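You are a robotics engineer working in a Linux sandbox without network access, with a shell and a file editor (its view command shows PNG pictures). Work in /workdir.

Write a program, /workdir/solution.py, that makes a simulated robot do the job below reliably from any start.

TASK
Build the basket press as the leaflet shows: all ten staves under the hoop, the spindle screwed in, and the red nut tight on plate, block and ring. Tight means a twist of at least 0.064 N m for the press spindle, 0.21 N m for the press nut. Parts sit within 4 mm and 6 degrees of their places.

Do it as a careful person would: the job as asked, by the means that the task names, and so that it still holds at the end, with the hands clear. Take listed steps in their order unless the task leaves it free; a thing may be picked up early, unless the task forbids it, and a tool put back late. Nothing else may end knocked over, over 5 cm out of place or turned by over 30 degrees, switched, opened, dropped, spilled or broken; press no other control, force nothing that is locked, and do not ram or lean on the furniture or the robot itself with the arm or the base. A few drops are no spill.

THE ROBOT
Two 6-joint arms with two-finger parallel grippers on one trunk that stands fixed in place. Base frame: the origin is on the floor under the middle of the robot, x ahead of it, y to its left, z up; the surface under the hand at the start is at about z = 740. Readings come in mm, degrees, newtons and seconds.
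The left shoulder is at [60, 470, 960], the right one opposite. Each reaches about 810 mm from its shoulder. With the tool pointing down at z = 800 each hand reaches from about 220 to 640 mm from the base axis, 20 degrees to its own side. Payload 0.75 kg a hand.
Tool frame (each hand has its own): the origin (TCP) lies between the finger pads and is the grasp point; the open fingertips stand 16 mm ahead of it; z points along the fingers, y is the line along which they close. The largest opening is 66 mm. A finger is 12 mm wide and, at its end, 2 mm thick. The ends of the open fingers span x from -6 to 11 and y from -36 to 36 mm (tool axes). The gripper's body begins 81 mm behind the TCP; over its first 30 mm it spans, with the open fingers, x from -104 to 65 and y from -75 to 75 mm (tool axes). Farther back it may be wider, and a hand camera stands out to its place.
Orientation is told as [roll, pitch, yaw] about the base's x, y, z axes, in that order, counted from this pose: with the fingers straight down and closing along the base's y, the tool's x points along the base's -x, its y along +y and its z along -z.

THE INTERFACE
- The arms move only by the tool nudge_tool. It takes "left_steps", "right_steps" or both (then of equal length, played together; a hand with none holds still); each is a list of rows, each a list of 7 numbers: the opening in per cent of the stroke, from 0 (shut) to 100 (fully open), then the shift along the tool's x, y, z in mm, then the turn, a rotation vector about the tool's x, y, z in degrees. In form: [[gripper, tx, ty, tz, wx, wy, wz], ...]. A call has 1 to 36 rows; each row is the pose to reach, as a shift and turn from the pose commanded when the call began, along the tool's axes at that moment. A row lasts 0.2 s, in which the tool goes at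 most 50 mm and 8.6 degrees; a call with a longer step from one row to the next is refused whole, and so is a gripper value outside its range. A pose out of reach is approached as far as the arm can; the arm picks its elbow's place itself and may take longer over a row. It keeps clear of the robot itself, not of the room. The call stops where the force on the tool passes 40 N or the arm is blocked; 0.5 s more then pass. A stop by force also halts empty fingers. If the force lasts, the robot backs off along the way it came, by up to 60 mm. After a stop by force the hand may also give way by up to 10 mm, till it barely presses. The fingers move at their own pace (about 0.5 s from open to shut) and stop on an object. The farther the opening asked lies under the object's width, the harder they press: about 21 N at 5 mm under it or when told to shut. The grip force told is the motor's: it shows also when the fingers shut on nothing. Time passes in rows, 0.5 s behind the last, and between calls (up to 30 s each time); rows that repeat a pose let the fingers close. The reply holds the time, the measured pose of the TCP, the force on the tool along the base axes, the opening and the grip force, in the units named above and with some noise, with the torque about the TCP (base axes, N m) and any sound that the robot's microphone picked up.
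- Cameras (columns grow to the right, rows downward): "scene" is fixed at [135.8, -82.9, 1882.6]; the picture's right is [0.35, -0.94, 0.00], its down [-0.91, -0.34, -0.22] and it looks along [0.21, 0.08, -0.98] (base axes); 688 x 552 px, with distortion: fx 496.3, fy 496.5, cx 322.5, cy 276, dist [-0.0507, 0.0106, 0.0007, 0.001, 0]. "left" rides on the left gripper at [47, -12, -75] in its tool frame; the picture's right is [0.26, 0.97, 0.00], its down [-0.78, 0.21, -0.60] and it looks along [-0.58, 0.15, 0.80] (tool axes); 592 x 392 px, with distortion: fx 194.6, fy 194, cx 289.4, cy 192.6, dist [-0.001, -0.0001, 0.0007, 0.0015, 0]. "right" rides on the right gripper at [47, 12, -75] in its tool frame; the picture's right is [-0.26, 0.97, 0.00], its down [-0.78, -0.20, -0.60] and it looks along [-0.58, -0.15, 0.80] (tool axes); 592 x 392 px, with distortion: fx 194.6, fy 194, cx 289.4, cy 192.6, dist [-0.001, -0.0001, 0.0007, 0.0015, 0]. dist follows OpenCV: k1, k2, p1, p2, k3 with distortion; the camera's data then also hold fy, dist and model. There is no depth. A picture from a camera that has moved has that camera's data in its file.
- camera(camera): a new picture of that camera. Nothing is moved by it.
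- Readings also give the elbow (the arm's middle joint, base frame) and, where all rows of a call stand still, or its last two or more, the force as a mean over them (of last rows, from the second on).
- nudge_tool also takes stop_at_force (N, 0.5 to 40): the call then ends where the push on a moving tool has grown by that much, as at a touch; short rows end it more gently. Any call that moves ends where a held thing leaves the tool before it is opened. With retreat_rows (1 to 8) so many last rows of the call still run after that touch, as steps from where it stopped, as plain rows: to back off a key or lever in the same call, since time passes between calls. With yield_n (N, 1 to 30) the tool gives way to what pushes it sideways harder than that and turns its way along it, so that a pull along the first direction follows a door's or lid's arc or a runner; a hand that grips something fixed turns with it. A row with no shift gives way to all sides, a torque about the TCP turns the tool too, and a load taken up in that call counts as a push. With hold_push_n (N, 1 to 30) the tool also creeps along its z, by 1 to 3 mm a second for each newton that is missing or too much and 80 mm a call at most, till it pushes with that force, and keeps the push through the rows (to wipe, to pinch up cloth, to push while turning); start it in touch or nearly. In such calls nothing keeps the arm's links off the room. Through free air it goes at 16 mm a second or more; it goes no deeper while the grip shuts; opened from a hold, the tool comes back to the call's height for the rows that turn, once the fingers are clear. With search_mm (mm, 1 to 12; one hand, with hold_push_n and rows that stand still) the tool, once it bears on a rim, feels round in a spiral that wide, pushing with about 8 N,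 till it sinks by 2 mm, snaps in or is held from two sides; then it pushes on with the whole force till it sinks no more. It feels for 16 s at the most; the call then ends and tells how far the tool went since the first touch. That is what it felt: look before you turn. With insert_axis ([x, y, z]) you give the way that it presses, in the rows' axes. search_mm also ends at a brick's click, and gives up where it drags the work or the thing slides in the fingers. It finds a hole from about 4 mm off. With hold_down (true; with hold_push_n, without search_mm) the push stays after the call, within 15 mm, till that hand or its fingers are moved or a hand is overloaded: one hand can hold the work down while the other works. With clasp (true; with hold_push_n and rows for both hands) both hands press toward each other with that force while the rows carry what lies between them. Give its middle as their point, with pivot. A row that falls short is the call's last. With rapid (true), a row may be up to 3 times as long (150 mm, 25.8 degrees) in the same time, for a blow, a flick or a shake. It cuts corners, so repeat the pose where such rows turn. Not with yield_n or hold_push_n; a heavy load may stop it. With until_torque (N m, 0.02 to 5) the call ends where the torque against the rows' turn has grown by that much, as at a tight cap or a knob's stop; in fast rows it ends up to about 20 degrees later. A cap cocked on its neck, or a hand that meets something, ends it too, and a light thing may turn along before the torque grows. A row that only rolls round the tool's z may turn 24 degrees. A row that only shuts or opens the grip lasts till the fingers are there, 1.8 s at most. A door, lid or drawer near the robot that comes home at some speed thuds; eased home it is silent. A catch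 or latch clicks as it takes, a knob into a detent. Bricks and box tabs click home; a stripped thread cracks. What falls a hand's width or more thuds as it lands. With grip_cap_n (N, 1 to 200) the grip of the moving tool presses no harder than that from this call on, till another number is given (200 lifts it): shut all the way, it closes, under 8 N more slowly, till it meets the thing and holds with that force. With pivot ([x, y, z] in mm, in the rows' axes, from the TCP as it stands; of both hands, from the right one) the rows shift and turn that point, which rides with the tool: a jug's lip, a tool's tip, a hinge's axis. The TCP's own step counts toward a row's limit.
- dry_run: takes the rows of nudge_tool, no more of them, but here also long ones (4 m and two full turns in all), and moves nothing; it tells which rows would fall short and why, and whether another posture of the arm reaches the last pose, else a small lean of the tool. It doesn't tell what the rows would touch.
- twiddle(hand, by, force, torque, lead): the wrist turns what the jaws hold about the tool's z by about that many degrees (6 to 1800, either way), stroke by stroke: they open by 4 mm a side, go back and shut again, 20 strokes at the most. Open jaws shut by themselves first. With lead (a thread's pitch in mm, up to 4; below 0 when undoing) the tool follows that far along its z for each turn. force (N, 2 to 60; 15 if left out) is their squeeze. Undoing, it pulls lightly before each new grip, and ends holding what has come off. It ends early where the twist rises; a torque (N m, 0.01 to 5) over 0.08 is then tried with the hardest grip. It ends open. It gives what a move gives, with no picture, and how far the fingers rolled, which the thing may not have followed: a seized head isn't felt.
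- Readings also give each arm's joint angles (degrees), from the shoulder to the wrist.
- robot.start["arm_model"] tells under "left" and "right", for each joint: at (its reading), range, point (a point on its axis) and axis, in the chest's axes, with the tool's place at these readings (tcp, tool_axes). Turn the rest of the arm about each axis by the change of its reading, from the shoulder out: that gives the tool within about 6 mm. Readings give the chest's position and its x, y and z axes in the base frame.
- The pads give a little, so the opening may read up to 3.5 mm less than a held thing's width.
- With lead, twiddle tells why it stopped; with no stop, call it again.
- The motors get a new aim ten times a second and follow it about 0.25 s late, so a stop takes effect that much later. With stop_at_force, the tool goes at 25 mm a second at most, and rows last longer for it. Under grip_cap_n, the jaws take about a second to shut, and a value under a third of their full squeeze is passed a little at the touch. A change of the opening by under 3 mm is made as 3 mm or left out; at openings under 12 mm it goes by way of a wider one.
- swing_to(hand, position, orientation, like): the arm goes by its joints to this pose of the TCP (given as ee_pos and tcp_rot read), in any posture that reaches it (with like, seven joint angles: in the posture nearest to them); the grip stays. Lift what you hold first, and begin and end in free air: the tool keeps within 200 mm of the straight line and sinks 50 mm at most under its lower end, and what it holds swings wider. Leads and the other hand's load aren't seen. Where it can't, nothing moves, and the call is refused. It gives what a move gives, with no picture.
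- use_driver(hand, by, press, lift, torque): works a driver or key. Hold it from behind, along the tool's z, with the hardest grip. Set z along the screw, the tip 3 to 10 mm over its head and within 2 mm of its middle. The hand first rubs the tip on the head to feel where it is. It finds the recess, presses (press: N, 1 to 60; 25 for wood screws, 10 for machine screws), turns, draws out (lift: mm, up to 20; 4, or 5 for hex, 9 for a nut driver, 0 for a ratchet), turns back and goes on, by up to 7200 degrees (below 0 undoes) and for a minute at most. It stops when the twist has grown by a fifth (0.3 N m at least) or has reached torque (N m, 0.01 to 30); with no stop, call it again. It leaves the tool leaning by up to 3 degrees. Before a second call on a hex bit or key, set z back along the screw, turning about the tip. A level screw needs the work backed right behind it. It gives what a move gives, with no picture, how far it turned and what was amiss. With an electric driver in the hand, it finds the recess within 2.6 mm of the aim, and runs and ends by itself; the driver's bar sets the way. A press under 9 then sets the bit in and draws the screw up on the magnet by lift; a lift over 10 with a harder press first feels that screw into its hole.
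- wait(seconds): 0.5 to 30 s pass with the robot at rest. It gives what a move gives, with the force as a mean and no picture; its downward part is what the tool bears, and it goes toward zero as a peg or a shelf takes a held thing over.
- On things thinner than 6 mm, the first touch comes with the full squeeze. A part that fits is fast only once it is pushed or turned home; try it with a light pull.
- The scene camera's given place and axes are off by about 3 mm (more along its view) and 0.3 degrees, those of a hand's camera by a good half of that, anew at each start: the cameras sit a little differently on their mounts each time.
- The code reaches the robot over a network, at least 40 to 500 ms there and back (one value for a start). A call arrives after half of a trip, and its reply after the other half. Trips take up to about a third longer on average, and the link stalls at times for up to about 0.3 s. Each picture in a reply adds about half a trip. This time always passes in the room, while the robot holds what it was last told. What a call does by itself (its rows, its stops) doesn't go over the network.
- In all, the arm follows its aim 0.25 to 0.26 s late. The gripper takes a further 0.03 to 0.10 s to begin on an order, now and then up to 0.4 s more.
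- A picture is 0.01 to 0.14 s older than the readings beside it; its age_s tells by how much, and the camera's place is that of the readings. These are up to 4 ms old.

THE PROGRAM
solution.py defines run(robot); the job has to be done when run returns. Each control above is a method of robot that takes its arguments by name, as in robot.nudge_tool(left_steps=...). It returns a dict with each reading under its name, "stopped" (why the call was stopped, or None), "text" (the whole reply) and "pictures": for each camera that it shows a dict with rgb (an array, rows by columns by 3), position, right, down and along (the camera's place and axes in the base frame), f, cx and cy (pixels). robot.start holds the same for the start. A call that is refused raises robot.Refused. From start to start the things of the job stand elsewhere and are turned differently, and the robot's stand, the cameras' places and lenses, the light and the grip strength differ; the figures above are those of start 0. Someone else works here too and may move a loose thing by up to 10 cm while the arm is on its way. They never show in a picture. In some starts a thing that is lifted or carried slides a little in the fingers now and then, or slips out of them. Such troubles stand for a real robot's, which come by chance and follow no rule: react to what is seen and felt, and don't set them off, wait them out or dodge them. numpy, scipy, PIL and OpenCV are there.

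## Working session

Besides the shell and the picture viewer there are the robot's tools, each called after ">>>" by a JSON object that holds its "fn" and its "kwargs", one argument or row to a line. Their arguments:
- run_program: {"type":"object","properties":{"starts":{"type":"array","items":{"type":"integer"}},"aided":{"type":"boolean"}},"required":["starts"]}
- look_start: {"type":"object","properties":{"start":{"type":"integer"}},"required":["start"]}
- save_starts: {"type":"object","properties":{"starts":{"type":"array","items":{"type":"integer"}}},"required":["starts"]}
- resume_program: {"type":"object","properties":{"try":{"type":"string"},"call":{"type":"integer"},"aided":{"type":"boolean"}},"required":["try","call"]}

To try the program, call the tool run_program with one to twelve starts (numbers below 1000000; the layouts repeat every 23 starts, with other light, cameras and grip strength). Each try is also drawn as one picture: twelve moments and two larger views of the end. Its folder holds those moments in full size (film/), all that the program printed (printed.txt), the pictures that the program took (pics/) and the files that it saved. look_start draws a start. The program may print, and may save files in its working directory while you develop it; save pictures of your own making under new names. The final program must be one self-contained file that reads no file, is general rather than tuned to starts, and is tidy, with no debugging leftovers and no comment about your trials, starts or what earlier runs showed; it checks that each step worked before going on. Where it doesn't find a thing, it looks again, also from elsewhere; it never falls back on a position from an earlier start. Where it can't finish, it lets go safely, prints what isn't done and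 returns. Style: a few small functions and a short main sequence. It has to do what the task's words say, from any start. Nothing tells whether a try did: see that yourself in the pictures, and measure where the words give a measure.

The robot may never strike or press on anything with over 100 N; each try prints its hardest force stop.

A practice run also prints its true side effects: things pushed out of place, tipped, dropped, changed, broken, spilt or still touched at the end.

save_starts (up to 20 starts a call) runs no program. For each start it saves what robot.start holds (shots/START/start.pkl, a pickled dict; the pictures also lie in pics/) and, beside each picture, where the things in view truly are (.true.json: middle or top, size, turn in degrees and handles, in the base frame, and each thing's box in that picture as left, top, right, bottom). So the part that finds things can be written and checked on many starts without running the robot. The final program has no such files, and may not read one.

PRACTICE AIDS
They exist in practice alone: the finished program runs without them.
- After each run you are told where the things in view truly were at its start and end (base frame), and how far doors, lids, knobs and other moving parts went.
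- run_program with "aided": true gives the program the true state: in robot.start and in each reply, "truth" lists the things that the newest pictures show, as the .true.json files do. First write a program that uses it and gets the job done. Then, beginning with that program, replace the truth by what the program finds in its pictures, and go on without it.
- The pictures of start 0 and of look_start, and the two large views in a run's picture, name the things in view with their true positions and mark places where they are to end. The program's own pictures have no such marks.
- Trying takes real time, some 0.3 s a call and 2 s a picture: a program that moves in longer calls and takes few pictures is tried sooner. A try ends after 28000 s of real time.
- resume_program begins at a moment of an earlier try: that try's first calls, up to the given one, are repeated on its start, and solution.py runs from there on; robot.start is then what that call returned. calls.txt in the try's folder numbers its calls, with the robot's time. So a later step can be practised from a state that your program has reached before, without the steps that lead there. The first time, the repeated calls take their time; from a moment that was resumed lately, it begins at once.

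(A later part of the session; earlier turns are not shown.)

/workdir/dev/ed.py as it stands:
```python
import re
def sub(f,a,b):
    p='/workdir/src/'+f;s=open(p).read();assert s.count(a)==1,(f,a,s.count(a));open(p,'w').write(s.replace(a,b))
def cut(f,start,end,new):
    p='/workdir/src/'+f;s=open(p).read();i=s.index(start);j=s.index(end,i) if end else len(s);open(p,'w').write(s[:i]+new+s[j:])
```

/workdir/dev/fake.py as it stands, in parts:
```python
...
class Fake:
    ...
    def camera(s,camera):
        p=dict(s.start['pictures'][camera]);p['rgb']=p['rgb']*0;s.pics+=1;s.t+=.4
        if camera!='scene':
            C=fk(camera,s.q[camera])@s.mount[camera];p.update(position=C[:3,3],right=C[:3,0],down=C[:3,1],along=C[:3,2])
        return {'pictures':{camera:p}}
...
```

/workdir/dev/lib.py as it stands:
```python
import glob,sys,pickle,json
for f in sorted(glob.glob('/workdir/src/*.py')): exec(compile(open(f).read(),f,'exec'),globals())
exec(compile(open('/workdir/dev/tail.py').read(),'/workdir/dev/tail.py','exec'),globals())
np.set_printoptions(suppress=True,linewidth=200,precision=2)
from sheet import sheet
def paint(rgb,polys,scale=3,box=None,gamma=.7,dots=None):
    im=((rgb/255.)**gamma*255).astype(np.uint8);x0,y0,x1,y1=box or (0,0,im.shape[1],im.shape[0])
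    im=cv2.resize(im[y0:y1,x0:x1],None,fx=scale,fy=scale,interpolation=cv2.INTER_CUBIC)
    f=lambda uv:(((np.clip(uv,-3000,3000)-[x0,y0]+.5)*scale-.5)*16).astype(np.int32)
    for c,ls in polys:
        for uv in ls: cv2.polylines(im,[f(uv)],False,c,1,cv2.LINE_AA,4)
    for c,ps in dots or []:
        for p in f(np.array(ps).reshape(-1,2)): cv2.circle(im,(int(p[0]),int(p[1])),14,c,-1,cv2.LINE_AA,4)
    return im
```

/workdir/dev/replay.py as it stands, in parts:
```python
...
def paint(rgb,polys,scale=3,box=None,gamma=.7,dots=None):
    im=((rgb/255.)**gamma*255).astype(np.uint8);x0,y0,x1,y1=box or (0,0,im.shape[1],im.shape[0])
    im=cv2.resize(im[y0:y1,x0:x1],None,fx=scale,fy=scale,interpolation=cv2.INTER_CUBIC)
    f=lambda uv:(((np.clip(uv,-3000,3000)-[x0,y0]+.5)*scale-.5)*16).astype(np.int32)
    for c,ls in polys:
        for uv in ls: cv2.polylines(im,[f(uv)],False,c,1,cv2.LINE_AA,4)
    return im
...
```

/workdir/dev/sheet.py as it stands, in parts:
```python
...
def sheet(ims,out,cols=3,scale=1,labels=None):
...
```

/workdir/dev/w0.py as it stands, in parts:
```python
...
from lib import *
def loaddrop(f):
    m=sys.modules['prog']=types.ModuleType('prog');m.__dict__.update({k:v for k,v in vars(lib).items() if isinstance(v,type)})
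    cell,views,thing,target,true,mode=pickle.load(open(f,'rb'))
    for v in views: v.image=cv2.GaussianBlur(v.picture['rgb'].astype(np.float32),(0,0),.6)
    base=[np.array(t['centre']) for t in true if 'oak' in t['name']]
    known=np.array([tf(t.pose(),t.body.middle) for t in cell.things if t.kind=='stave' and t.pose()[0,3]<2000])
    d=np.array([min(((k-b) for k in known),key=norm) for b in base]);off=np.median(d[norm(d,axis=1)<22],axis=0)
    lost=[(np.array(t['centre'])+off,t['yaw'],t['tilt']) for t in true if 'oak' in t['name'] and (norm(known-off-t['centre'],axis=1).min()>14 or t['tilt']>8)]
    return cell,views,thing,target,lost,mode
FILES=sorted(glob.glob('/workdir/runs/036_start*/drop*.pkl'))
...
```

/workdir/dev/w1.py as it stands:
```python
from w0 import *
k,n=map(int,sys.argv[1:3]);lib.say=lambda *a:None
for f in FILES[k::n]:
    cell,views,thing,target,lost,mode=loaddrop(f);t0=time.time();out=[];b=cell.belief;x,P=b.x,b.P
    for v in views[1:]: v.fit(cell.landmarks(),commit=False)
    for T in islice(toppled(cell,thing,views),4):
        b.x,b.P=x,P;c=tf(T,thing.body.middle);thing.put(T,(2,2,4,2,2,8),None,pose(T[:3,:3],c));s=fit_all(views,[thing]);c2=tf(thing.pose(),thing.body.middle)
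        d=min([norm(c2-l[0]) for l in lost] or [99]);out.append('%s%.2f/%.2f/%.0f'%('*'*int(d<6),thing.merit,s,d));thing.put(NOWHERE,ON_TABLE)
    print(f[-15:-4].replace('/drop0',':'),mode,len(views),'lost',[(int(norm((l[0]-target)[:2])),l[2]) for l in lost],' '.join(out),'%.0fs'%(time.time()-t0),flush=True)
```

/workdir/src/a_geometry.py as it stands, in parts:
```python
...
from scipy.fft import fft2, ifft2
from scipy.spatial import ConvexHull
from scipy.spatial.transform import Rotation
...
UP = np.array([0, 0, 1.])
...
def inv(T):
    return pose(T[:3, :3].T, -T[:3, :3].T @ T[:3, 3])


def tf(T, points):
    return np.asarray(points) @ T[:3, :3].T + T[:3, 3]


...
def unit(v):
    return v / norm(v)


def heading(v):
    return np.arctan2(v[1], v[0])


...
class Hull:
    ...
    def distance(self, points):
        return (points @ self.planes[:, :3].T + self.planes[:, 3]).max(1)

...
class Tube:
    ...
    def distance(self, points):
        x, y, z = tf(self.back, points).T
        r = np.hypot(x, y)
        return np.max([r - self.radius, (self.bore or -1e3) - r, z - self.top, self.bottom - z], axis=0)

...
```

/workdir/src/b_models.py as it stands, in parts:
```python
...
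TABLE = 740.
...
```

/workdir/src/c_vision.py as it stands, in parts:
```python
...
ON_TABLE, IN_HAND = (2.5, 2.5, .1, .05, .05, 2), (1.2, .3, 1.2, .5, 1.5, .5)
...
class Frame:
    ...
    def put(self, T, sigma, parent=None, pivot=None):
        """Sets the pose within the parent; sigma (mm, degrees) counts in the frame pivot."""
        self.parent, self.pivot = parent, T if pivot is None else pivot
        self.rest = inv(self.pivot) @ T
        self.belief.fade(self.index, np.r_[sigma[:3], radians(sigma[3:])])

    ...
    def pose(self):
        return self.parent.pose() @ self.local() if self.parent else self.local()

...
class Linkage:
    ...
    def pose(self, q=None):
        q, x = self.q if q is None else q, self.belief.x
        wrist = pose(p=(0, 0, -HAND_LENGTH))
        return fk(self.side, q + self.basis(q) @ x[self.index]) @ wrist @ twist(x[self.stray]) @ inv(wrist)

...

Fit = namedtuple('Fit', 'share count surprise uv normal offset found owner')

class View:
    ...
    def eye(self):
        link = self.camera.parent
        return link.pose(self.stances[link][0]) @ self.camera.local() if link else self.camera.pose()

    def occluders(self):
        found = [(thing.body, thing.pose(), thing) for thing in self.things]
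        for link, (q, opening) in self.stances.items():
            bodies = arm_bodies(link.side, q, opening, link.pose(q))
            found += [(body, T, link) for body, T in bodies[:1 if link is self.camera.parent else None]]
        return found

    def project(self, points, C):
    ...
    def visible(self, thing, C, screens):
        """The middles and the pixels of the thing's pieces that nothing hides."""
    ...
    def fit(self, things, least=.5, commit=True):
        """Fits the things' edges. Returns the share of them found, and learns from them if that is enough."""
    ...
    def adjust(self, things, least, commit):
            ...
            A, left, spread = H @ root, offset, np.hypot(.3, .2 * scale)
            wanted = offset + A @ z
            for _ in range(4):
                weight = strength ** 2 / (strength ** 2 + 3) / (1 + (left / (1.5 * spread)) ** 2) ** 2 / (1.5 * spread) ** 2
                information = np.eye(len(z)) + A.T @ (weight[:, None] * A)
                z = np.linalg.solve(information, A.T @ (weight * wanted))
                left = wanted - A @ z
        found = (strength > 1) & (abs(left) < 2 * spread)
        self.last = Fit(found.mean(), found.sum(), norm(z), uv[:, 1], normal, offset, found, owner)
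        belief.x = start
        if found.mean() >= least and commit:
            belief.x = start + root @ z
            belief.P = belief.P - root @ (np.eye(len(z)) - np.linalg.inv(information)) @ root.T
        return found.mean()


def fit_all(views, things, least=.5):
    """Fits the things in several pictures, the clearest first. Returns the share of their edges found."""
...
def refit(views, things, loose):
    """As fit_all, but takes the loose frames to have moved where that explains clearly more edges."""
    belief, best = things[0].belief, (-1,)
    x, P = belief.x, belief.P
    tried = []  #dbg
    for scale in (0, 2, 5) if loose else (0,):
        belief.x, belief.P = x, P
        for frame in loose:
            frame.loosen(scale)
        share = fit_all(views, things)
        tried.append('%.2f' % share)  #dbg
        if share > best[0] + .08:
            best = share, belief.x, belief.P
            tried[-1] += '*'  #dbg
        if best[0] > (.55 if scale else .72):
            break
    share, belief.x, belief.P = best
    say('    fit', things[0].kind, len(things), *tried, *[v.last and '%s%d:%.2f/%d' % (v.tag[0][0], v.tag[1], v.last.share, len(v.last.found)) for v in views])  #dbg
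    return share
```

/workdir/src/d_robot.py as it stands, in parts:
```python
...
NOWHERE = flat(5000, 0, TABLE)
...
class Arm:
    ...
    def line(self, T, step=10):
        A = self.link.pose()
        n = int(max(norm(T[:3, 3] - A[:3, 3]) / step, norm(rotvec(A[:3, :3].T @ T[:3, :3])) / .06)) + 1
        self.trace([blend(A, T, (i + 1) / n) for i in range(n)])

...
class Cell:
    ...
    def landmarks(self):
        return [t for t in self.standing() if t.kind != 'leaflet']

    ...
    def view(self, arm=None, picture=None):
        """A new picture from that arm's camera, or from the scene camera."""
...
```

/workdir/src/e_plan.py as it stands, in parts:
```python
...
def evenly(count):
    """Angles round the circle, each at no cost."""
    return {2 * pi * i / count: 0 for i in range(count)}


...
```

View /workdir/view/a.png

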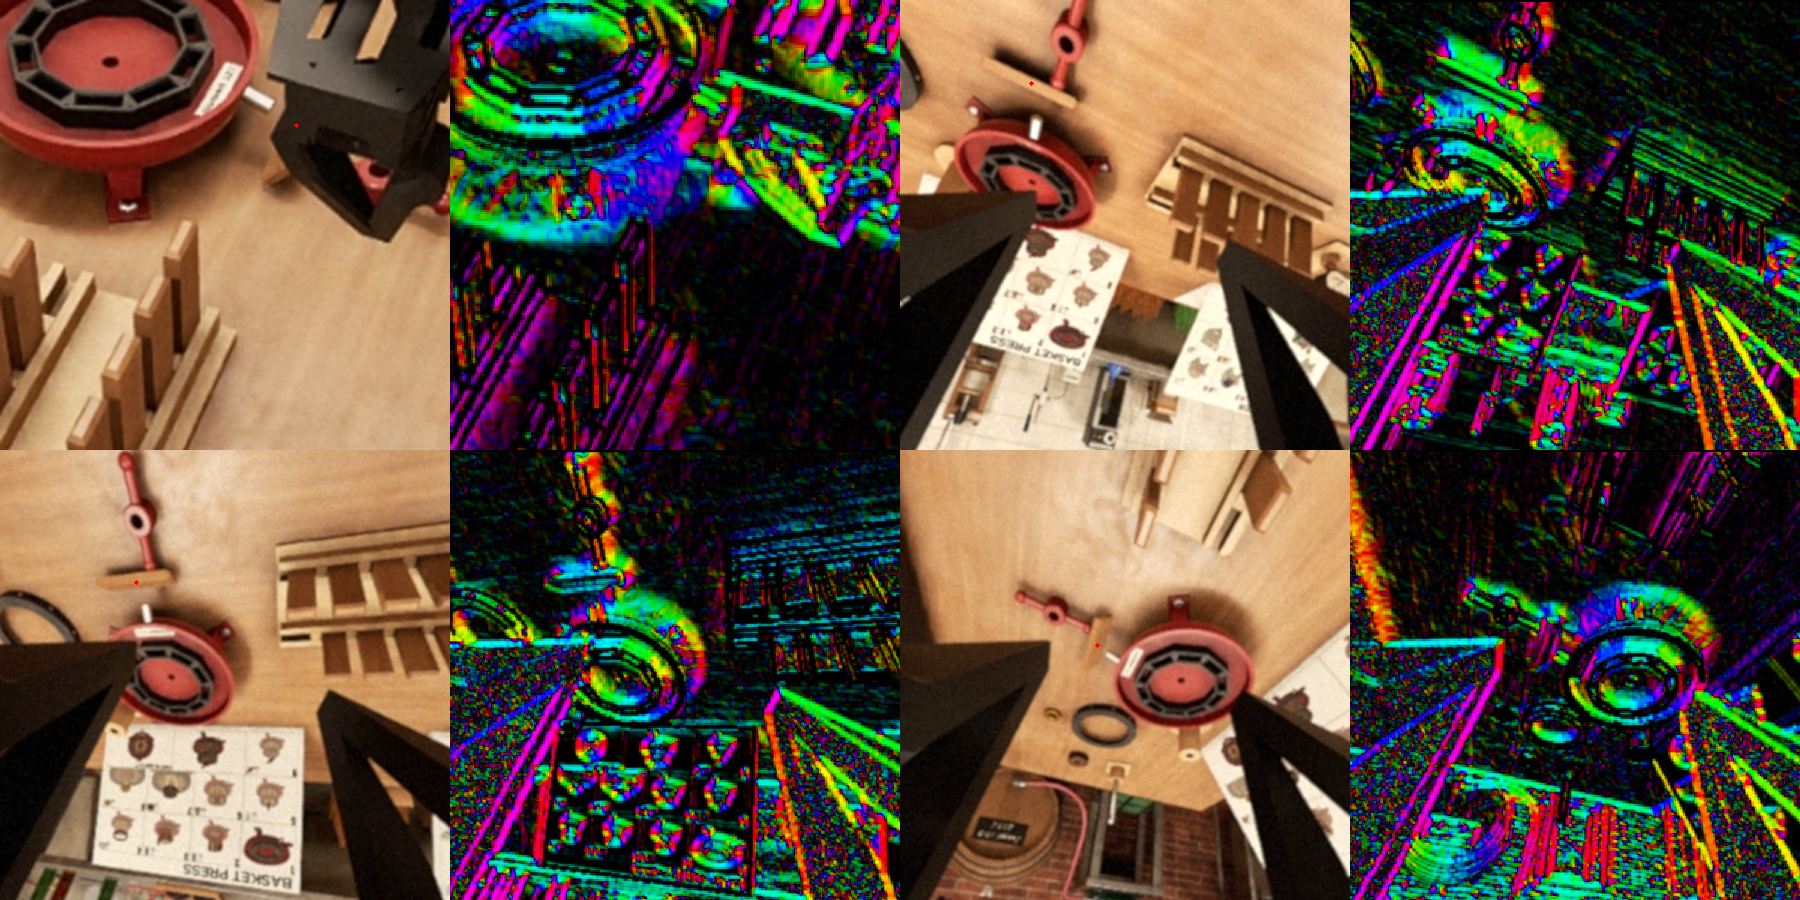

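```bash
cd /workdir && export OMP_NUM_THREADS=1 OPENBLAS_NUM_THREADS=1 && cat > src/f_fallen.py <<'E'
# ---------------------------------------------------------------- finding a long part that has fallen

SCATTER = 230.                    # how far from the hand a part may come to rest


def edge_field(image):
    """The edges of an image as doubled directions: complex numbers of a size up to 1."""
    image = np.log(image.clip(0) + 12)
    slope = cv2.Sobel(image, -1, 1, 0) - 1j * cv2.Sobel(image, -1, 0, 1)
    return ((slope ** 2).sum(2) / ((abs(slope) ** 2).sum(2) + .25)).astype(np.complex64)


class Clue:
    """The sharp edges in a picture that none of the known things accounts for."""

    def __init__(self, view, things):
        self.view, self.eye, screens = view, view.eye(), view.occluders()
        if view.fit(things, commit=False):
            self.eye = view.last.eye
        field, free = edge_field(view.image + 40), np.ones(view.image.shape[:2], np.uint8)
        for uv in (view.visible(thing, self.eye, screens)[1] for thing in things):
            cv2.polylines(free, np.rint(2 * uv[:, ::2] - uv[:, 1:2]).astype(np.int32), False, 0, 2)
        self.field = np.pad(((gaussian_filter(field, .6) - gaussian_filter(field, 2.5)) * free)[1:-1, 1:-1], 1)

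    def support(self, points, directions):
        """How well it shows edges that pass these points in these directions; a mean over each row."""
        uv = self.view.project(points, self.eye)
        way = np.angle((self.view.project(points + directions, self.eye) - uv) @ [1j, 1])
        column, row = np.moveaxis(np.rint(uv).clip(0, np.array(self.field.shape[::-1]) - 1).astype(int), -1, 0)
        return (self.field[row, column] * np.exp(-2j * way)).real.clip(-.05, .25).mean(-1)

    def lines(self, length, near):
        """For each straight edge in the picture, the places in space (pairs of ends) where it may lie."""
        heights = TABLE + np.array([h for h in product(np.arange(2, 175, 3.5), repeat=2) if min(h) < 80])
        for segment in cv2.createLineSegmentDetector(quant=1).detect(self.view.image[..., 1].astype(np.uint8))[0]:
            rays = self.view.rays(segment.reshape(2, 2)) @ self.eye[:3, :3].T
            ends = self.eye[:3, 3] + rays * ((heights - self.eye[2, 3]) / np.minimum(rays[:, 2], -.01))[..., None]
            span = norm(ends[:, 1] - ends[:, 0], axis=1)
            ends = ends[(span > .3 * length) & (span < 1.1 * length) & (norm((ends.mean(1) - near)[:, :2], axis=1) < SCATTER)]
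            if len(ends) and norm(segment[0, :2] - segment[0, 2:]) > 12 and line_support([self], ends[:1]) > .04:
                yield ends


def line_support(clues, ends):
    points = np.linspace(ends[:, 0], ends[:, 1], 11, axis=1)[:, 1:-1]
    return sum(clue.support(points, .01 * np.diff(ends, axis=1)) for clue in clues)


def toppled(cell, thing, views, near):
    """Poses in which a long part may lie, lean or stand, the likeliest first."""
    others, size, rng = [t for t in cell.landmarks() if t is not thing], thing.body.high - thing.body.low, np.random.default_rng(0)
    clues, corners = [Clue(view, others) for view in views], np.array(list(product((-.5, .5), (-.5, .5), (0,)))) * size
    points = np.array([c + (0, 0, z * size[2]) for c in corners for z in np.linspace(-.44, .44, 7)]
                      + [(x, y, z) * size for x, y, z in product((-.25, .25), (-.5, .5), (-.48, .48))])
    directions = np.array([UP] * 28 + [(1, 0, 0)] * 8)

    def best(turns, middles, count):
        turned = turns.as_matrix().swapaxes(1, 2)
        placed = points @ turned + middles[:, None]
        merit = sum(clue.support(placed, directions @ turned) for clue in clues) - .02 * (TABLE - 2 - placed[..., 2].min(1)).clip(0)
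        order = np.argsort(-merit)[:count]
        return merit[order], turns[order], middles[order]

    lines, found = [], []
    for ends in (ends for clue in clues for ends in clue.lines(size[2], near)):
        merit = line_support(clues, ends) * norm(ends[:, 1] - ends[:, 0], axis=1) ** .5
        lines += [(merit[i], ends[i]) for i in np.argsort(-merit)[:2]]
    for _, (a, b) in sorted(lines, key=lambda line: -line[0])[:200]:
        way = unit(b - a)
        rolls = Rotation.from_euler('zyz', [(r, np.arccos(way[2]), heading(way)) for r in evenly(24) for _ in range(4)])
        middles = np.tile([a + way * size[2] / 2, b - way * size[2] / 2], (48, 1))
        found.append(best(rolls, middles + rolls.apply(np.tile(corners[[0, 0, 1, 1]], (24, 1))), 1))
    found, tried = sorted(found, key=lambda f: -f[0][0]), []
    for merit, turns, middles in found:
        T = pose(turns[0].as_matrix(), middles[0]) @ pose(p=-thing.body.middle)
        if len(tried) < 16 and all(norm(middles[0] - t[2][0]) > 8 for t in tried) and all(
                t.body.distance(tf(inv(t.pose()) @ T, thing.body.cloud), 1) > -4.5 for t in others):
            for spread in (2, 1.5, 1, .7, .5):
                i, jolt = rng.integers(len(turns), size=150), spread * rng.normal(size=(150, 6)) * (1, 1, 3, .02, .02, .12)
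                merit, turns, middles = best(turns[i] * Rotation.from_rotvec(jolt[:, 3:]), middles[i] + turns[i].apply(jolt[:, :3]), 5)
            tried.append((merit, turns, middles))
    for merit, turns, middles in sorted(tried, key=lambda f: -f[0][0]):
        thing.merit = merit[0]  #dbg
        yield pose(turns[0].as_matrix(), middles[0]) @ pose(p=-thing.body.middle)
E
python3 - <<'E'
import sys;sys.path.insert(0,'dev')
from ed import *
sub('a_geometry.py','from scipy.spatial import ConvexHull','from scipy.ndimage import gaussian_filter\nfrom scipy.spatial import ConvexHull')
sub('c_vision.py',"'share count surprise uv normal offset found owner'","'share count surprise uv normal offset found owner eye'")
sub('c_vision.py',"offset, found, owner)\n","offset, found, owner, self.camera.pose())\n")
E
sed -i 's/toppled(cell,thing,views)/toppled(cell,thing,views,target)/; /commit=False/d' dev/w1.py
(python3 dev/w1.py 0 2 > /tmp/w1a.txt 2>&1 & python3 dev/w1.py 1 2 > /tmp/w1b.txt 2>&1; wait; cat /tmp/w1a.txt /tmp/w1b.txt)
```

```text
Traceback (most recent call last):
  File "/workdir/dev/w1.py", line 4, in <module>
    cell,views,thing,target,lost,mode=loaddrop(f);t0=time.time();out=[];b=cell.belief;x,P=b.x,b.P
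                                      ~~~~~~~~^^^
  File "/workdir/dev/w0.py", line 5, in loaddrop
    cell,views,thing,target,true,mode=pickle.load(open(f,'rb'))
                                      ~~~~~~~~~~~^^^^^^^^^^^^^^
TypeError: Fit.__new__() missing 1 required positional argument: 'eye'
Traceback (most recent call last):
  File "/workdir/dev/w1.py", line 4, in <module>
    cell,views,thing,target,lost,mode=loaddrop(f);t0=time.time();out=[];b=cell.belief;x,P=b.x,b.P
                                      ~~~~~~~~^^^
  File "/workdir/dev/w0.py", line 5, in loaddrop
    cell,views,thing,target,true,mode=pickle.load(open(f,'rb'))
                                      ~~~~~~~~~~~^^^^^^^^^^^^^^
TypeError: Fit.__new__() missing 1 required positional argument: 'eye'
```

```bash
cd /workdir && export OMP_NUM_THREADS=1 OPENBLAS_NUM_THREADS=1 && sed -i 's/^def loaddrop(f):/Fit.__new__.__defaults__=(None,)\ndef loaddrop(f):/' dev/w0.py
(python3 dev/w1.py 0 2 > /tmp/w1a.txt 2>&1 & python3 dev/w1.py 1 2 > /tmp/w1b.txt 2>&1; wait; cat /tmp/w1a.txt /tmp/w1b.txt | sort)
```

```text
47:075 rim 4 lost [(98, 91), (6, 0)] 0.61/0.35/224 0.60/0.44/215 0.57/0.39/181 0.55/0.39/188 7s
47:112 air 7 lost [(0, 0), (318, 91), (241, 0)] *0.93/0.67/3 *0.92/0.65/2 *0.88/0.71/2 0.87/0.41/203 12s
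47:141 rim 4 lost [(4, 0), (197, 0), (123, 92), (78, 0)] 0.52/0.46/194 0.51/0.32/85 0.49/0.44/90 0.49/0.38/76 6s
50:087 air 7 lost [(117, 90)] *0.89/0.76/4 *0.87/0.78/4 *0.83/0.76/5 0.75/0.50/30 12s
50:126 rim 7 lost [(91, 90), (193, 90)] *1.08/0.75/4 *1.08/0.74/4 *1.06/0.74/4 *1.04/0.75/3 12s
50:164 base 7 lost [(70, 95), (124, 90), (226, 90)] *1.09/0.76/4 *1.09/0.76/4 *1.07/0.76/4 *1.06/0.75/4 12s
50:196 rim 4 lost [(61, 107), (100, 95), (166, 90), (277, 90)] *0.68/0.76/4 0.62/0.73/8 0.62/0.72/10 0.61/0.41/25 6s
54:077 rim 5 lost [(84, 90)] 0.74/0.50/34 *0.73/0.81/2 *0.71/0.77/2 0.67/0.46/33 8s
54:106 rim 4 lost [(86, 90), (60, 97)] *0.73/0.78/2 *0.72/0.75/2 0.71/0.73/15 0.67/0.69/23 6s
54:156 base 7 lost [(180, 90), (44, 90), (126, 0), (191, 97)] *0.92/0.79/4 0.87/0.73/6 *0.85/0.82/2 *0.84/0.66/2 12s
57:091 rim 4 lost [(62, 91), (92, 0)] 0.48/0.40/95 0.47/0.39/85 0.45/0.63/30 0.44/0.58/15 6s
57:127 rim 7 lost [(232, 91), (0, 0), (140, 0)] 0.93/0.63/182 0.93/0.67/182 0.92/0.69/201 0.90/0.67/209 13s
60:074 rim 4 lost [(2, 1)] 0.62/0.40/244 0.62/0.38/255 0.60/0.43/238 0.57/0.39/243 6s
60:109 rim 7 lost [(188, 0), (32, 90)] 0.83/0.57/129 0.77/0.45/167 0.75/0.47/123 0.74/0.37/180 11s
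60:144 air 6 lost [(155, 0), (82, 90), (227, 90)] 0.81/0.46/142 *0.79/0.68/2 *0.79/0.69/3 0.75/0.52/124 9s
60:173 base 4 lost [(78, 0), (131, 90), (29, 21), (65, 9), (115, 90)] 0.48/0.42/135 *0.47/0.77/2 0.46/0.27/159 0.46/0.38/189 6s
64:084 air 6 lost [(68, 90)] 0.73/0.43/241 0.71/0.33/311 0.70/0.37/293 0.69/0.57/211 10s
64:120 rim 4 lost [(137, 90), (6, 6)] 0.58/0.39/255 0.56/0.39/249 0.50/0.40/186 0.50/0.53/222 6s
64:152 base 4 lost [(2, 0), (196, 90), (93, 6)] 0.63/0.40/170 0.57/0.50/168 0.54/0.46/182 0.53/0.43/191 6s
64:193 rim 7 lost [(191, 0), (82, 90), (39, 90), (150, 6)] *0.88/0.86/3 *0.81/0.69/2 0.79/0.61/180 0.75/0.39/187 12s
```

```bash
cd /workdir && export OMP_NUM_THREADS=1 OPENBLAS_NUM_THREADS=1 && cat > dev/w2.py <<'E'
from w0 import *
f=[f for f in FILES if sys.argv[1] in f.replace('/drop0',':')][0];cell,views,thing,target,lost,mode=loaddrop(f);print(f,lost,target);lib.say=lambda *a:None
Ts=list(islice(toppled(cell,thing,views,target),3));ims=[]
for v in views[:6]:
    cl=Clue(v,[t for t in cell.landmarks() if t is not thing]);eye=cl.eye
    c=v.project(target,eye);s=130 if v is views[0] else 150;h,w=v.image.shape[:2]
    x0,y0=int(np.clip(c[0]-s,0,w-2*s)),int(np.clip(c[1]-s,0,h-2*s));box_=(x0,y0,x0+2*s,y0+2*s)
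    polys=[(col,[v.project(tf(T,l),eye) for l in thing.body.solids[0].lines[-4:]]) for T,col in zip(Ts,[(0,255,0),(0,255,255),(0,0,255)])]
    a=paint(v.picture['rgb'],polys,450/(2*s),box_,1,[((255,0,0),[v.project(l[0],eye) for l in lost])])
    g=cl.field[y0:y0+2*s,x0:x0+2*s];hsv=np.dstack([(np.angle(g)%(2*pi))*90/pi,np.full(g.shape,255),(abs(g)*600).clip(0,255)]).astype(np.uint8)
    ims+=[cv2.resize(a,(450,450)),cv2.resize(cv2.cvtColor(hsv,cv2.COLOR_HSV2RGB),(450,450),interpolation=cv2.INTER_NEAREST)]
sheet(ims,'/workdir/view/a.png',4)
E
python3 dev/w2.py 64:084
```

```text
/workdir/runs/036_start64/drop0084.pkl [(array([499.75, 188.25, 763.58]), 42.0, 90)] [518.27 254.27 770.  ]
```

View /workdir/view/a.png

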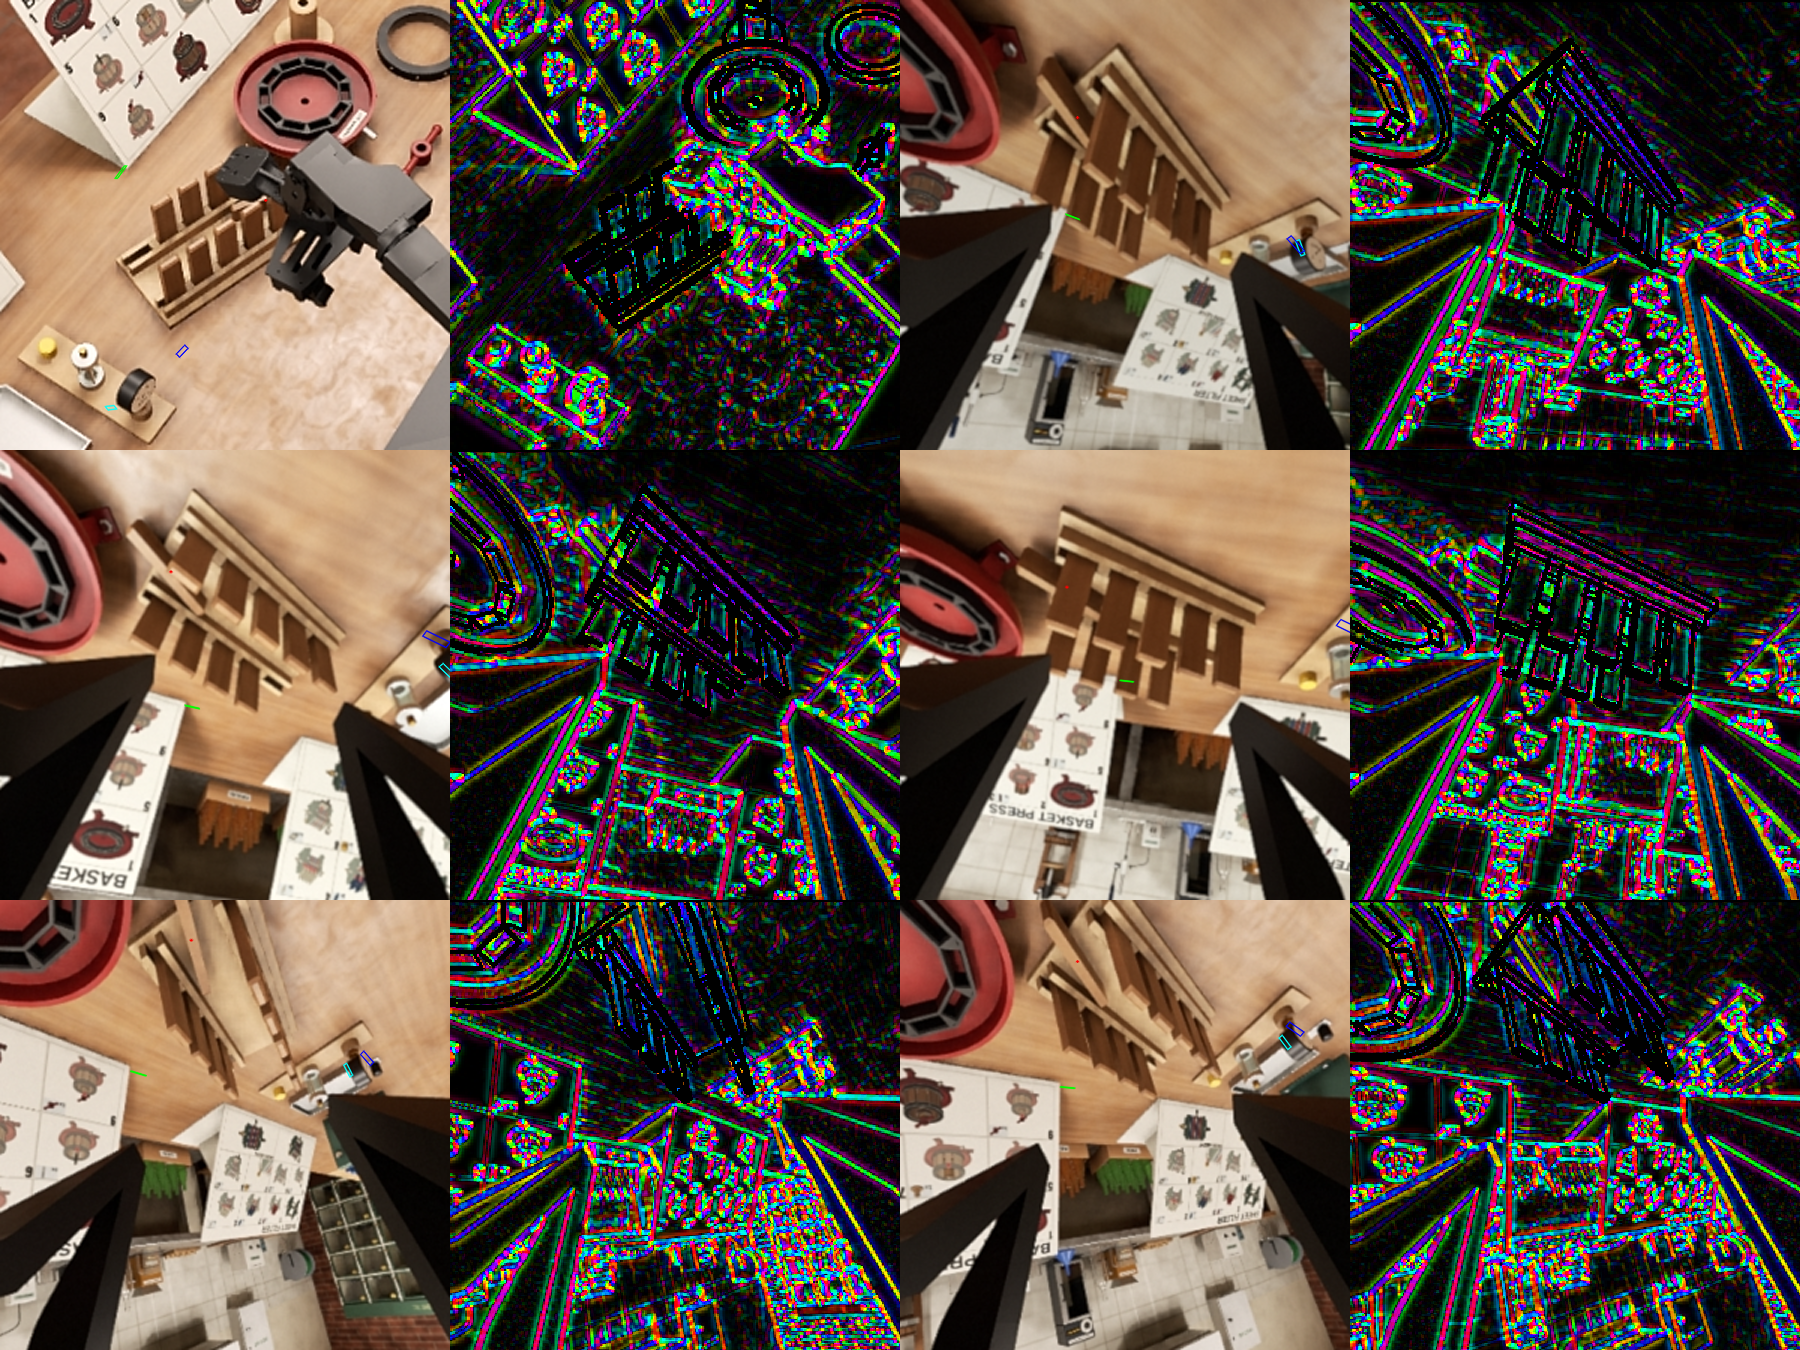

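```bash
cd /workdir && export OMP_NUM_THREADS=1 OPENBLAS_NUM_THREADS=1 && python3 - <<'E'
import sys;sys.path.insert(0,'dev')
from ed import *
cut('f_fallen.py',"        field, free = edge_field(view.image + 40)","    def support(",'''        field, known = edge_field(view.image + 40), np.zeros((*view.image.shape[:2], 2), np.float32)
        field = gaussian_filter(field, .6) - gaussian_filter(field, 2.5)
        for a, middle, b in np.vstack([view.visible(thing, self.eye, screens)[1] for thing in things]):
            way = -2 * heading((b - a)[::-1])
            cv2.line(known, *np.rint([2 * a - middle, 2 * b - middle]).astype(int), (cos(way), sin(way)), 2)
        alike = (field * (known @ [1, 1j])).real.clip(0) / (abs(field) + 1e-6)
        self.field = np.pad((field * (1 - alike ** 2) / (gaussian_filter(abs(field), 5) + .06))[1:-1, 1:-1], 1)

''')
sub('f_fallen.py',".real.clip(-.05, .25).mean(-1)",".real.clip(-1, 1).mean(-1)")
sub('f_fallen.py',"line_support([self], ends[:1]) > .04","line_support([self], ends[:1]) > .2")
sub('f_fallen.py',"- .02 * (TABLE - 2","- .1 * (TABLE - 2")
sub('f_fallen.py',"                t.body.distance(tf(inv(t.pose()) @ T, thing.body.cloud), 1) > -4.5 for t in others):","                body.distance(tf(inv(at) @ T, thing.body.cloud), 1) > -4.5 for body, at in solids):")
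sub('f_fallen.py',"    lines, found = [], []\n","    lines, found, solids = [], [], [(t.body, t.pose()) for t in others] + cell.fences\n")
E
sed -i 's/lines\[-4:\]/lines[:4]/; s/abs(g)\*600/abs(g)*200/' dev/w2.py
(python3 dev/w1.py 0 2 > /tmp/w1a.txt 2>&1 & python3 dev/w1.py 1 2 > /tmp/w1b.txt 2>&1; wait; cat /tmp/w1a.txt /tmp/w1b.txt | sort)
```

```text
47:075 rim 4 lost [(98, 91), (6, 0)] *1.53/0.67/4 1.40/0.47/174 *1.39/0.61/2 1.27/0.39/21 7s
47:112 air 7 lost [(0, 0), (318, 91), (241, 0)] *3.35/0.65/2 *3.28/0.67/2 *2.97/0.64/3 2.76/0.47/26 13s
47:141 rim 4 lost [(4, 0), (197, 0), (123, 92), (78, 0)] 1.62/0.35/193 1.50/0.51/47 1.48/0.36/186 1.44/0.47/69 6s
50:087 air 7 lost [(117, 90)] *2.78/0.79/4 *2.72/0.57/6 2.42/0.48/34 2.33/0.53/29 14s
50:126 rim 7 lost [(91, 90), (193, 90)] *3.70/0.77/3 *3.13/0.67/5 *3.03/0.76/3 3.03/0.70/10 13s
50:164 base 7 lost [(70, 95), (124, 90), (226, 90)] *3.80/0.75/5 *3.78/0.68/5 *3.64/0.77/4 3.45/0.55/11 13s
50:196 rim 4 lost [(61, 107), (100, 95), (166, 90), (277, 90)] *2.47/0.66/4 *2.47/0.71/5 2.35/0.57/9 *2.30/0.74/4 7s
54:077 rim 5 lost [(84, 90)] *2.30/0.79/2 2.02/0.30/231 1.74/0.43/245 1.64/0.30/220 8s
54:106 rim 4 lost [(86, 90), (60, 97)] 2.25/0.47/31 2.17/0.58/42 1.71/0.41/226 1.71/0.32/193 6s
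54:156 base 7 lost [(180, 90), (44, 90), (126, 0), (191, 97)] *3.65/0.79/5 *3.45/0.77/3 *2.91/0.82/2 *2.72/0.82/2 13s
57:091 rim 4 lost [(62, 91), (92, 0)] 1.41/0.43/185 *1.40/0.80/1 1.38/0.32/85 1.35/0.28/84 7s
57:127 rim 7 lost [(232, 91), (0, 0), (140, 0)] *3.16/0.81/2 *3.14/0.78/2 *3.11/0.77/2 2.63/0.53/195 15s
60:074 rim 4 lost [(2, 1)] *1.48/0.79/1 1.18/0.32/25 1.15/0.20/222 1.13/0.26/215 6s
60:109 rim 7 lost [(188, 0), (32, 90)] *2.75/0.65/2 *2.68/0.66/2 *2.64/0.66/2 *2.54/0.67/2 14s
60:144 air 6 lost [(155, 0), (82, 90), (227, 90)] *3.33/0.71/3 *3.28/0.67/3 *3.25/0.66/2 2.59/0.67/12 10s
60:173 base 4 lost [(78, 0), (131, 90), (29, 21), (65, 9), (115, 90)] *1.91/0.80/1 *1.83/0.78/1 *1.72/0.69/4 *1.60/0.50/3 6s
64:084 air 6 lost [(68, 90)] 2.30/0.56/186 2.25/0.27/142 2.19/0.37/151 *2.18/0.70/2 12s
64:120 rim 4 lost [(137, 90), (6, 6)] *1.70/0.76/1 *1.67/0.76/2 1.65/0.41/136 *1.63/0.75/2 6s
64:152 base 4 lost [(2, 0), (196, 90), (93, 6)] *2.17/0.52/4 2.13/0.52/14 *2.12/0.50/5 *2.10/0.42/3 9s
64:193 rim 7 lost [(191, 0), (82, 90), (39, 90), (150, 6)] *3.46/0.87/2 *3.40/0.87/2 *3.29/0.88/2 *2.71/0.70/2 13s
```

```bash
cd /workdir && export OMP_NUM_THREADS=1 OPENBLAS_NUM_THREADS=1 && python3 - <<'E'
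import sys;sys.path.insert(0,'dev')
from ed import *
cut('f_fallen.py',"    found, tried = sorted(found",None,'''    tried = []
    for merit, turns, middles in sorted(found, key=lambda f: -f[0][0]):
        T = pose(turns[0].as_matrix(), middles[0]) @ pose(p=-thing.body.middle)
        if len(tried) < 40 and all(body.distance(tf(inv(at) @ T, thing.body.cloud), 1) > -6 for body, at in solids):
            for spread in (2, 1.5, 1, .7, .5):
                i, jolt = rng.integers(len(turns), size=150), spread * rng.normal(size=(150, 6)) * (1, 1, 3, .02, .02, .12)
                merit, turns, middles = best(turns[i] * Rotation.from_rotvec(jolt[:, 3:]), middles[i] + turns[i].apply(jolt[:, :3]), 5)
            tried.append((merit[0], pose(turns[0].as_matrix(), middles[0])))
    tried.sort(key=lambda trial: -trial[0])
    for i, (merit, T) in enumerate(tried):
        if all(norm(T[:3, 3] - better[:3, 3]) > 6 for _, better in tried[:i]):
            thing.merit = merit  #dbg
            yield T @ pose(p=-thing.body.middle)
''')
E
cat > dev/w1.py <<'E'
from w0 import *
k,n=map(int,sys.argv[1:3]);lib.say=lambda *a:None
for f in FILES[k::n]:
    cell,views,thing,target,lost,mode=loaddrop(f);t0=time.time();out=[];b=cell.belief;x,P=b.x,b.P
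    for T in islice(toppled(cell,thing,views,target),5):
        b.x,b.P=x,P;c=tf(T,thing.body.middle);thing.put(T,(2,2,4,2,2,8),None,pose(T[:3,:3],c));s=fit_all(views,[thing]);T=thing.pose();c2=tf(T,thing.body.middle)
        l=min(lost,key=lambda l:norm(c2-l[0]));d=norm(c2-l[0])
        out.append('%.1f/%.2f'%(thing.merit,s)+('*(%.0f,%.0f,%.0f|z%.0f r%.0f t%.0f)'%(*(c2-l[0]),l[0][2]-740,np.degrees(np.arccos(abs(T[2,1]))),np.degrees(np.arccos(abs(T[2,2])))) if d<9 else '/%.0f'%d));thing.put(NOWHERE,ON_TABLE)
    print(f[-15:-4].replace('/drop0',':'),len(views),[(int(norm((l[0]-target)[:2])),l[2]) for l in lost],' '.join(out),'%.0fs'%(time.time()-t0),flush=True)
E
(python3 dev/w1.py 0 2 > /tmp/w1a.txt 2>&1 & python3 dev/w1.py 1 2 > /tmp/w1b.txt 2>&1; wait; cat /tmp/w1a.txt /tmp/w1b.txt | sort)
```

```text
47:075 4 [(98, 91), (6, 0)] 1.4/0.62*(2,-1,1|z60 r89 t3) 1.4/0.47/174 1.3/0.48/28 1.2/0.41/57 1.1/0.46/170 17s
47:112 7 [(0, 0), (318, 91), (241, 0)] 3.4/0.65*(-0,2,-1|z50 r89 t1) 3.0/0.65*(-1,1,2|z50 r90 t0) 2.6/0.52/190 2.6/0.54/193 2.5/0.50/20 19s
47:141 4 [(4, 0), (197, 0), (123, 92), (78, 0)] 1.6/0.35/193 1.5/0.36/186 1.5/0.42/47 1.5/0.41/80 1.4/0.47/69 8s
50:087 7 [(117, 90)] 2.9/0.77*(-3,2,1|z14 r53 t90) 2.4/0.57/27 2.4/0.48/34 2.4/0.52/10 2.3/0.49/30 15s
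50:126 7 [(91, 90), (193, 90)] 3.8/0.71*(-3,-0,1|z5 r3 t89) 2.8/0.75*(-3,0,1|z5 r2 t90) 2.8/0.63/11 2.7/0.44/35 2.4/0.57/17 14s
50:164 7 [(70, 95), (124, 90), (226, 90)] 3.9/0.76*(-4,0,2|z5 r2 t90) 3.5/0.51*(-4,1,4|z10 r19 t85) 2.8/0.68/10 2.7/0.41/15 2.5/0.36/28 15s
50:196 4 [(61, 107), (100, 95), (166, 90), (277, 90)] 2.6/0.70*(-3,2,5|z19 r17 t74) 2.5/0.59*(-4,-0,6|z10 r22 t85) 2.4/0.68*(-4,0,1|z5 r4 t88) 2.0/0.48/18 2.0/0.45/23 8s
54:077 5 [(84, 90)] 2.3/0.79*(-2,-0,-1|z13 r90 t90) 2.0/0.30/231 1.8/0.43/246 1.8/0.37/239 1.7/0.32/218 9s
54:106 4 [(86, 90), (60, 97)] 2.3/0.47/31 2.2/0.58/42 1.8/0.41/225 1.6/0.48/244 1.6/0.35/202 7s
54:156 7 [(180, 90), (44, 90), (126, 0), (191, 97)] 3.7/0.80*(-2,-1,4|z9 r26 t90) 3.0/0.82*(-1,1,1|z49 r90 t0) 2.4/0.60/42 2.4/0.66*(-1,-1,-1|z13 r81 t90) 2.4/0.56/27 15s
57:091 4 [(62, 91), (92, 0)] 1.5/0.81*(-1,0,-0|z60 r90 t0) 1.4/0.43/184 1.4/0.29/84 1.4/0.50/140 1.3/0.24/138 12s
57:127 7 [(232, 91), (0, 0), (140, 0)] 3.3/0.79*(-2,1,1|z78 r90 t1) 2.8/0.52/201 2.7/0.55/212 2.4/0.46/158 2.2/0.51/168 16s
60:074 4 [(2, 1)] 1.5/0.78*(-1,1,-1|z60 r89 t1) 1.4/0.49*(4,3,-6|z60 r88 t2) 1.3/0.32/41 1.3/0.28/25 1.2/0.21/221 7s
60:109 7 [(188, 0), (32, 90)] 2.8/0.59*(-3,1,4|z33 r3 t88) 2.3/0.57*(8,4,-0|z33 r0 t90) 2.3/0.57/16 2.2/0.31/111 2.1/0.24/86 16s
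60:144 6 [(155, 0), (82, 90), (227, 90)] 3.3/0.66*(-1,2,-0|z5 r7 t89) 2.7/0.68/12 2.6/0.72*(0,1,-7|z60 r90 t0) 2.4/0.74*(0,1,1|z60 r90 t0) 2.4/0.65*(-2,1,2|z5 r7 t89) 12s
60:173 4 [(78, 0), (131, 90), (29, 21), (65, 9), (115, 90)] 1.9/0.80*(-1,3,3|z5 r4 t89) 1.9/0.73*(-1,0,0|z5 r8 t90) 1.6/0.79*(0,2,-1|z60 r90 t1) 1.6/0.47*(0,2,3|z33 r25 t90) 1.5/0.77*(0,2,4|z60 r89 t1) 7s
64:084 6 [(68, 90)] 2.3/0.56/186 2.3/0.71*(-2,1,1|z24 r89 t89) 2.2/0.30/146 1.9/0.50/216 1.9/0.35/263 13s
64:120 4 [(137, 90), (6, 6)] 1.8/0.74*(-1,-0,-0|z60 r84 t6) 1.7/0.48/220 1.6/0.40/137 1.6/0.31/124 1.6/0.52/9 10s
64:152 4 [(2, 0), (196, 90), (93, 6)] 2.2/0.44*(3,2,-1|z60 r82 t8) 2.1/0.50/13 1.7/0.63*(-0,-0,3|z60 r80 t10) 1.4/0.37/100 1.4/0.38/58 7s
64:193 7 [(191, 0), (82, 90), (39, 90), (150, 6)] 3.5/0.87*(-1,2,-0|z5 r0 t90) 2.8/0.72*(-2,1,-1|z24 r89 t90) 2.6/0.88*(-2,2,-0|z5 r0 t90) 2.5/0.51/183 2.3/0.70*(-3,-0,0|z24 r89 t90) 16s
```

```bash
cd /workdir && export OMP_NUM_THREADS=1 OPENBLAS_NUM_THREADS=1 && ls runs | tail -22 | tr '\n' ' '; grep -l "left the tool" runs/*/printed.txt; for s in 27 29; do grep -n -B12 -A2 "left the tool" runs/035_start$s/printed.txt | head -18 | cut -c1-220; done; cat dev/tail.py
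```

```text
032_start0 032_start5 033_start0 033_start5 034_start28 034_start31 034_start33 034_start44 035_start24 035_start25 035_start26 035_start27 035_start29 035_start30 035_start32 035_start39 036_start47 036_start50 036_start54 036_start57 036_start60 036_start64 runs/035_start27/printed.txt
runs/035_start29/printed.txt
runs/035_start32/printed.txt
1:Trying again: the left arm stopped: stopped in row 11 (left hand): the held thing left the tool; the commanded pose is now the measured one.
2-Stopped: neither hand can bring the stave to its place.
3-Not done: the other five staves, the hoop, centring the hoop, starting the spindle, screwing the spindle in, the plate, the block, the ring, starting the nut, tightening the nut
1:Trying again: the left arm stopped: stopped in row 9 (left hand): the held thing left the tool; the commanded pose is now the measured one.
2-Stopped: neither hand can bring the stave to its place.
3-Not done: the other five staves, the hoop, centring the hoop, starting the spindle, screwing the spindle in, the plate, the block, the ring, starting the nut, tightening the nut


# ================================================================ development only
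import pickle, sys, types, time, os, traceback
np.set_printoptions(suppress=True, linewidth=200, precision=1)
RESUME = None
OUT, LOG = [], []


def say(*a):
    if not OUT:
        OUT.append(open('o.txt', 'w'))
    print('%4d' % LOG[0].n if LOG else '', *a, file=OUT[0], flush=True)


def err(A, B):
    E = inv(B) @ A
    return np.r_[E[:3, 3], np.degrees(rotvec(E[:3, :3]))]


def now(cell):
    return 't=%.0f cpu=%.0f' % (cell.robot.time, time.process_time())


def truth(cell, thing):
    name = dict(ring='thrust', holder='spindle', rack='stave holder', stave='oak').get(thing.kind, thing.kind)
    c = tf(thing.pose(), thing.body.middle)
    found = [t for t in cell.robot.truth if name in t['name']]
    if not found:
        return ''
    t = min(found, key=lambda t: norm(t['centre'] - c))
    return 'TRUE %s yaw %.0f tilt %s (mine %s)' % (np.array(t['centre']), t['yaw'], t['tilt'], c - t['centre'])


def describe(p):
    if p.arm is None:
        return 'NONE'
    R = p.grip.tool
    text = '%s%.0f/w%.0f/t%.0f/z%.0f' % (p.arm.side[0].upper(), p.cost, p.grip.width, np.degrees(np.arctan2(-R[2, 0], -R[2, 2])), R[2, 3])
    return text + ('/d%d' % p.give.choice[1] if p.give and p.give.choice else '')


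def register():
    module = sys.modules['prog'] = types.ModuleType('prog')
    for k, v in list(globals().items()):
        if isinstance(v, type) and v.__module__.split('.')[0] not in ('scipy', 'numpy', 'itertools', 'functools', 'collections', 'contextlib'):
            v.__module__ = 'prog'
            setattr(module, k, v)


def mark(cell, undone=None):
    if undone is not None:
        cell.undone = undone
    robot, cell.robot = cell.robot, None
    register()
    pickle.dump(cell, open('ck%04d.pkl' % robot.n, 'wb'))
    cell.robot = robot
    robot.save()
    return now(cell)


def resumed(cell, undone):
    if RESUME:
        register()
        robot, cell = cell.robot, pickle.load(open('/workdir/runs/%s/ck%04d.pkl' % RESUME, 'rb'))
        cell.robot, robot.n, undone = robot, RESUME[1], cell.undone
        for thing in cell.things:
            thing.body = BODIES[thing.kind]
        if hasattr(robot.robot, 'adopt'):
            robot.robot.adopt(cell)
    return cell, undone


class Log:
    def __init__(s, robot):
        s.robot, s.start, s.Refused, s.n, s.time, s.truth = robot, dict(robot.start), robot.Refused, 0, 0, []
        if RESUME:
            s.start = pickle.load(open('/workdir/runs/%s/start.pkl' % RESUME[0], 'rb'))
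        pickle.dump(s.start, open('start.pkl', 'wb'))
        s.log = []

    def __getattr__(s, name):
        def call(**k):
            try:
                r = getattr(s.robot, name)(**k)
            except s.robot.Refused as e:
                s.log.append((s.n, name, k, {'refused': str(e)}))
                say('REFUSED', name, e)
                raise
            s.n += 1
            s.time, s.truth = r.get('time', s.time), r.get('truth') or s.truth
            for cam, p in r.get('pictures', {}).items():
                p['tag'] = (cam, s.n)
            s.log.append((s.n, name, k, {**r, 'pictures': {c: {**p, 'rgb': None} for c, p in r.get('pictures', {}).items()}}))
            odd = [l for l in r.get('text', '').split('\n') if l and not l.startswith(('left', 'right', 'time', 'chest', 'taken', 'stops so far'))]
            if odd or r.get('stopped'):
                say('  REPLY', name, r.get('stopped'), [l for l in odd if l != r.get('stopped')])
            return r
        return call

    def save(s):
        pickle.dump(s.log, open('log.pkl', 'wb'))


job = run


def run(robot):
    LOG[:] = [Log(robot)]
    try:
        job(LOG[0])
    except Exception:
        say(traceback.format_exc())
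        raise
    finally:
        say('END t=%.0f cpu=%.0f' % (LOG[0].time, time.process_time()))
        LOG[0].save()
```

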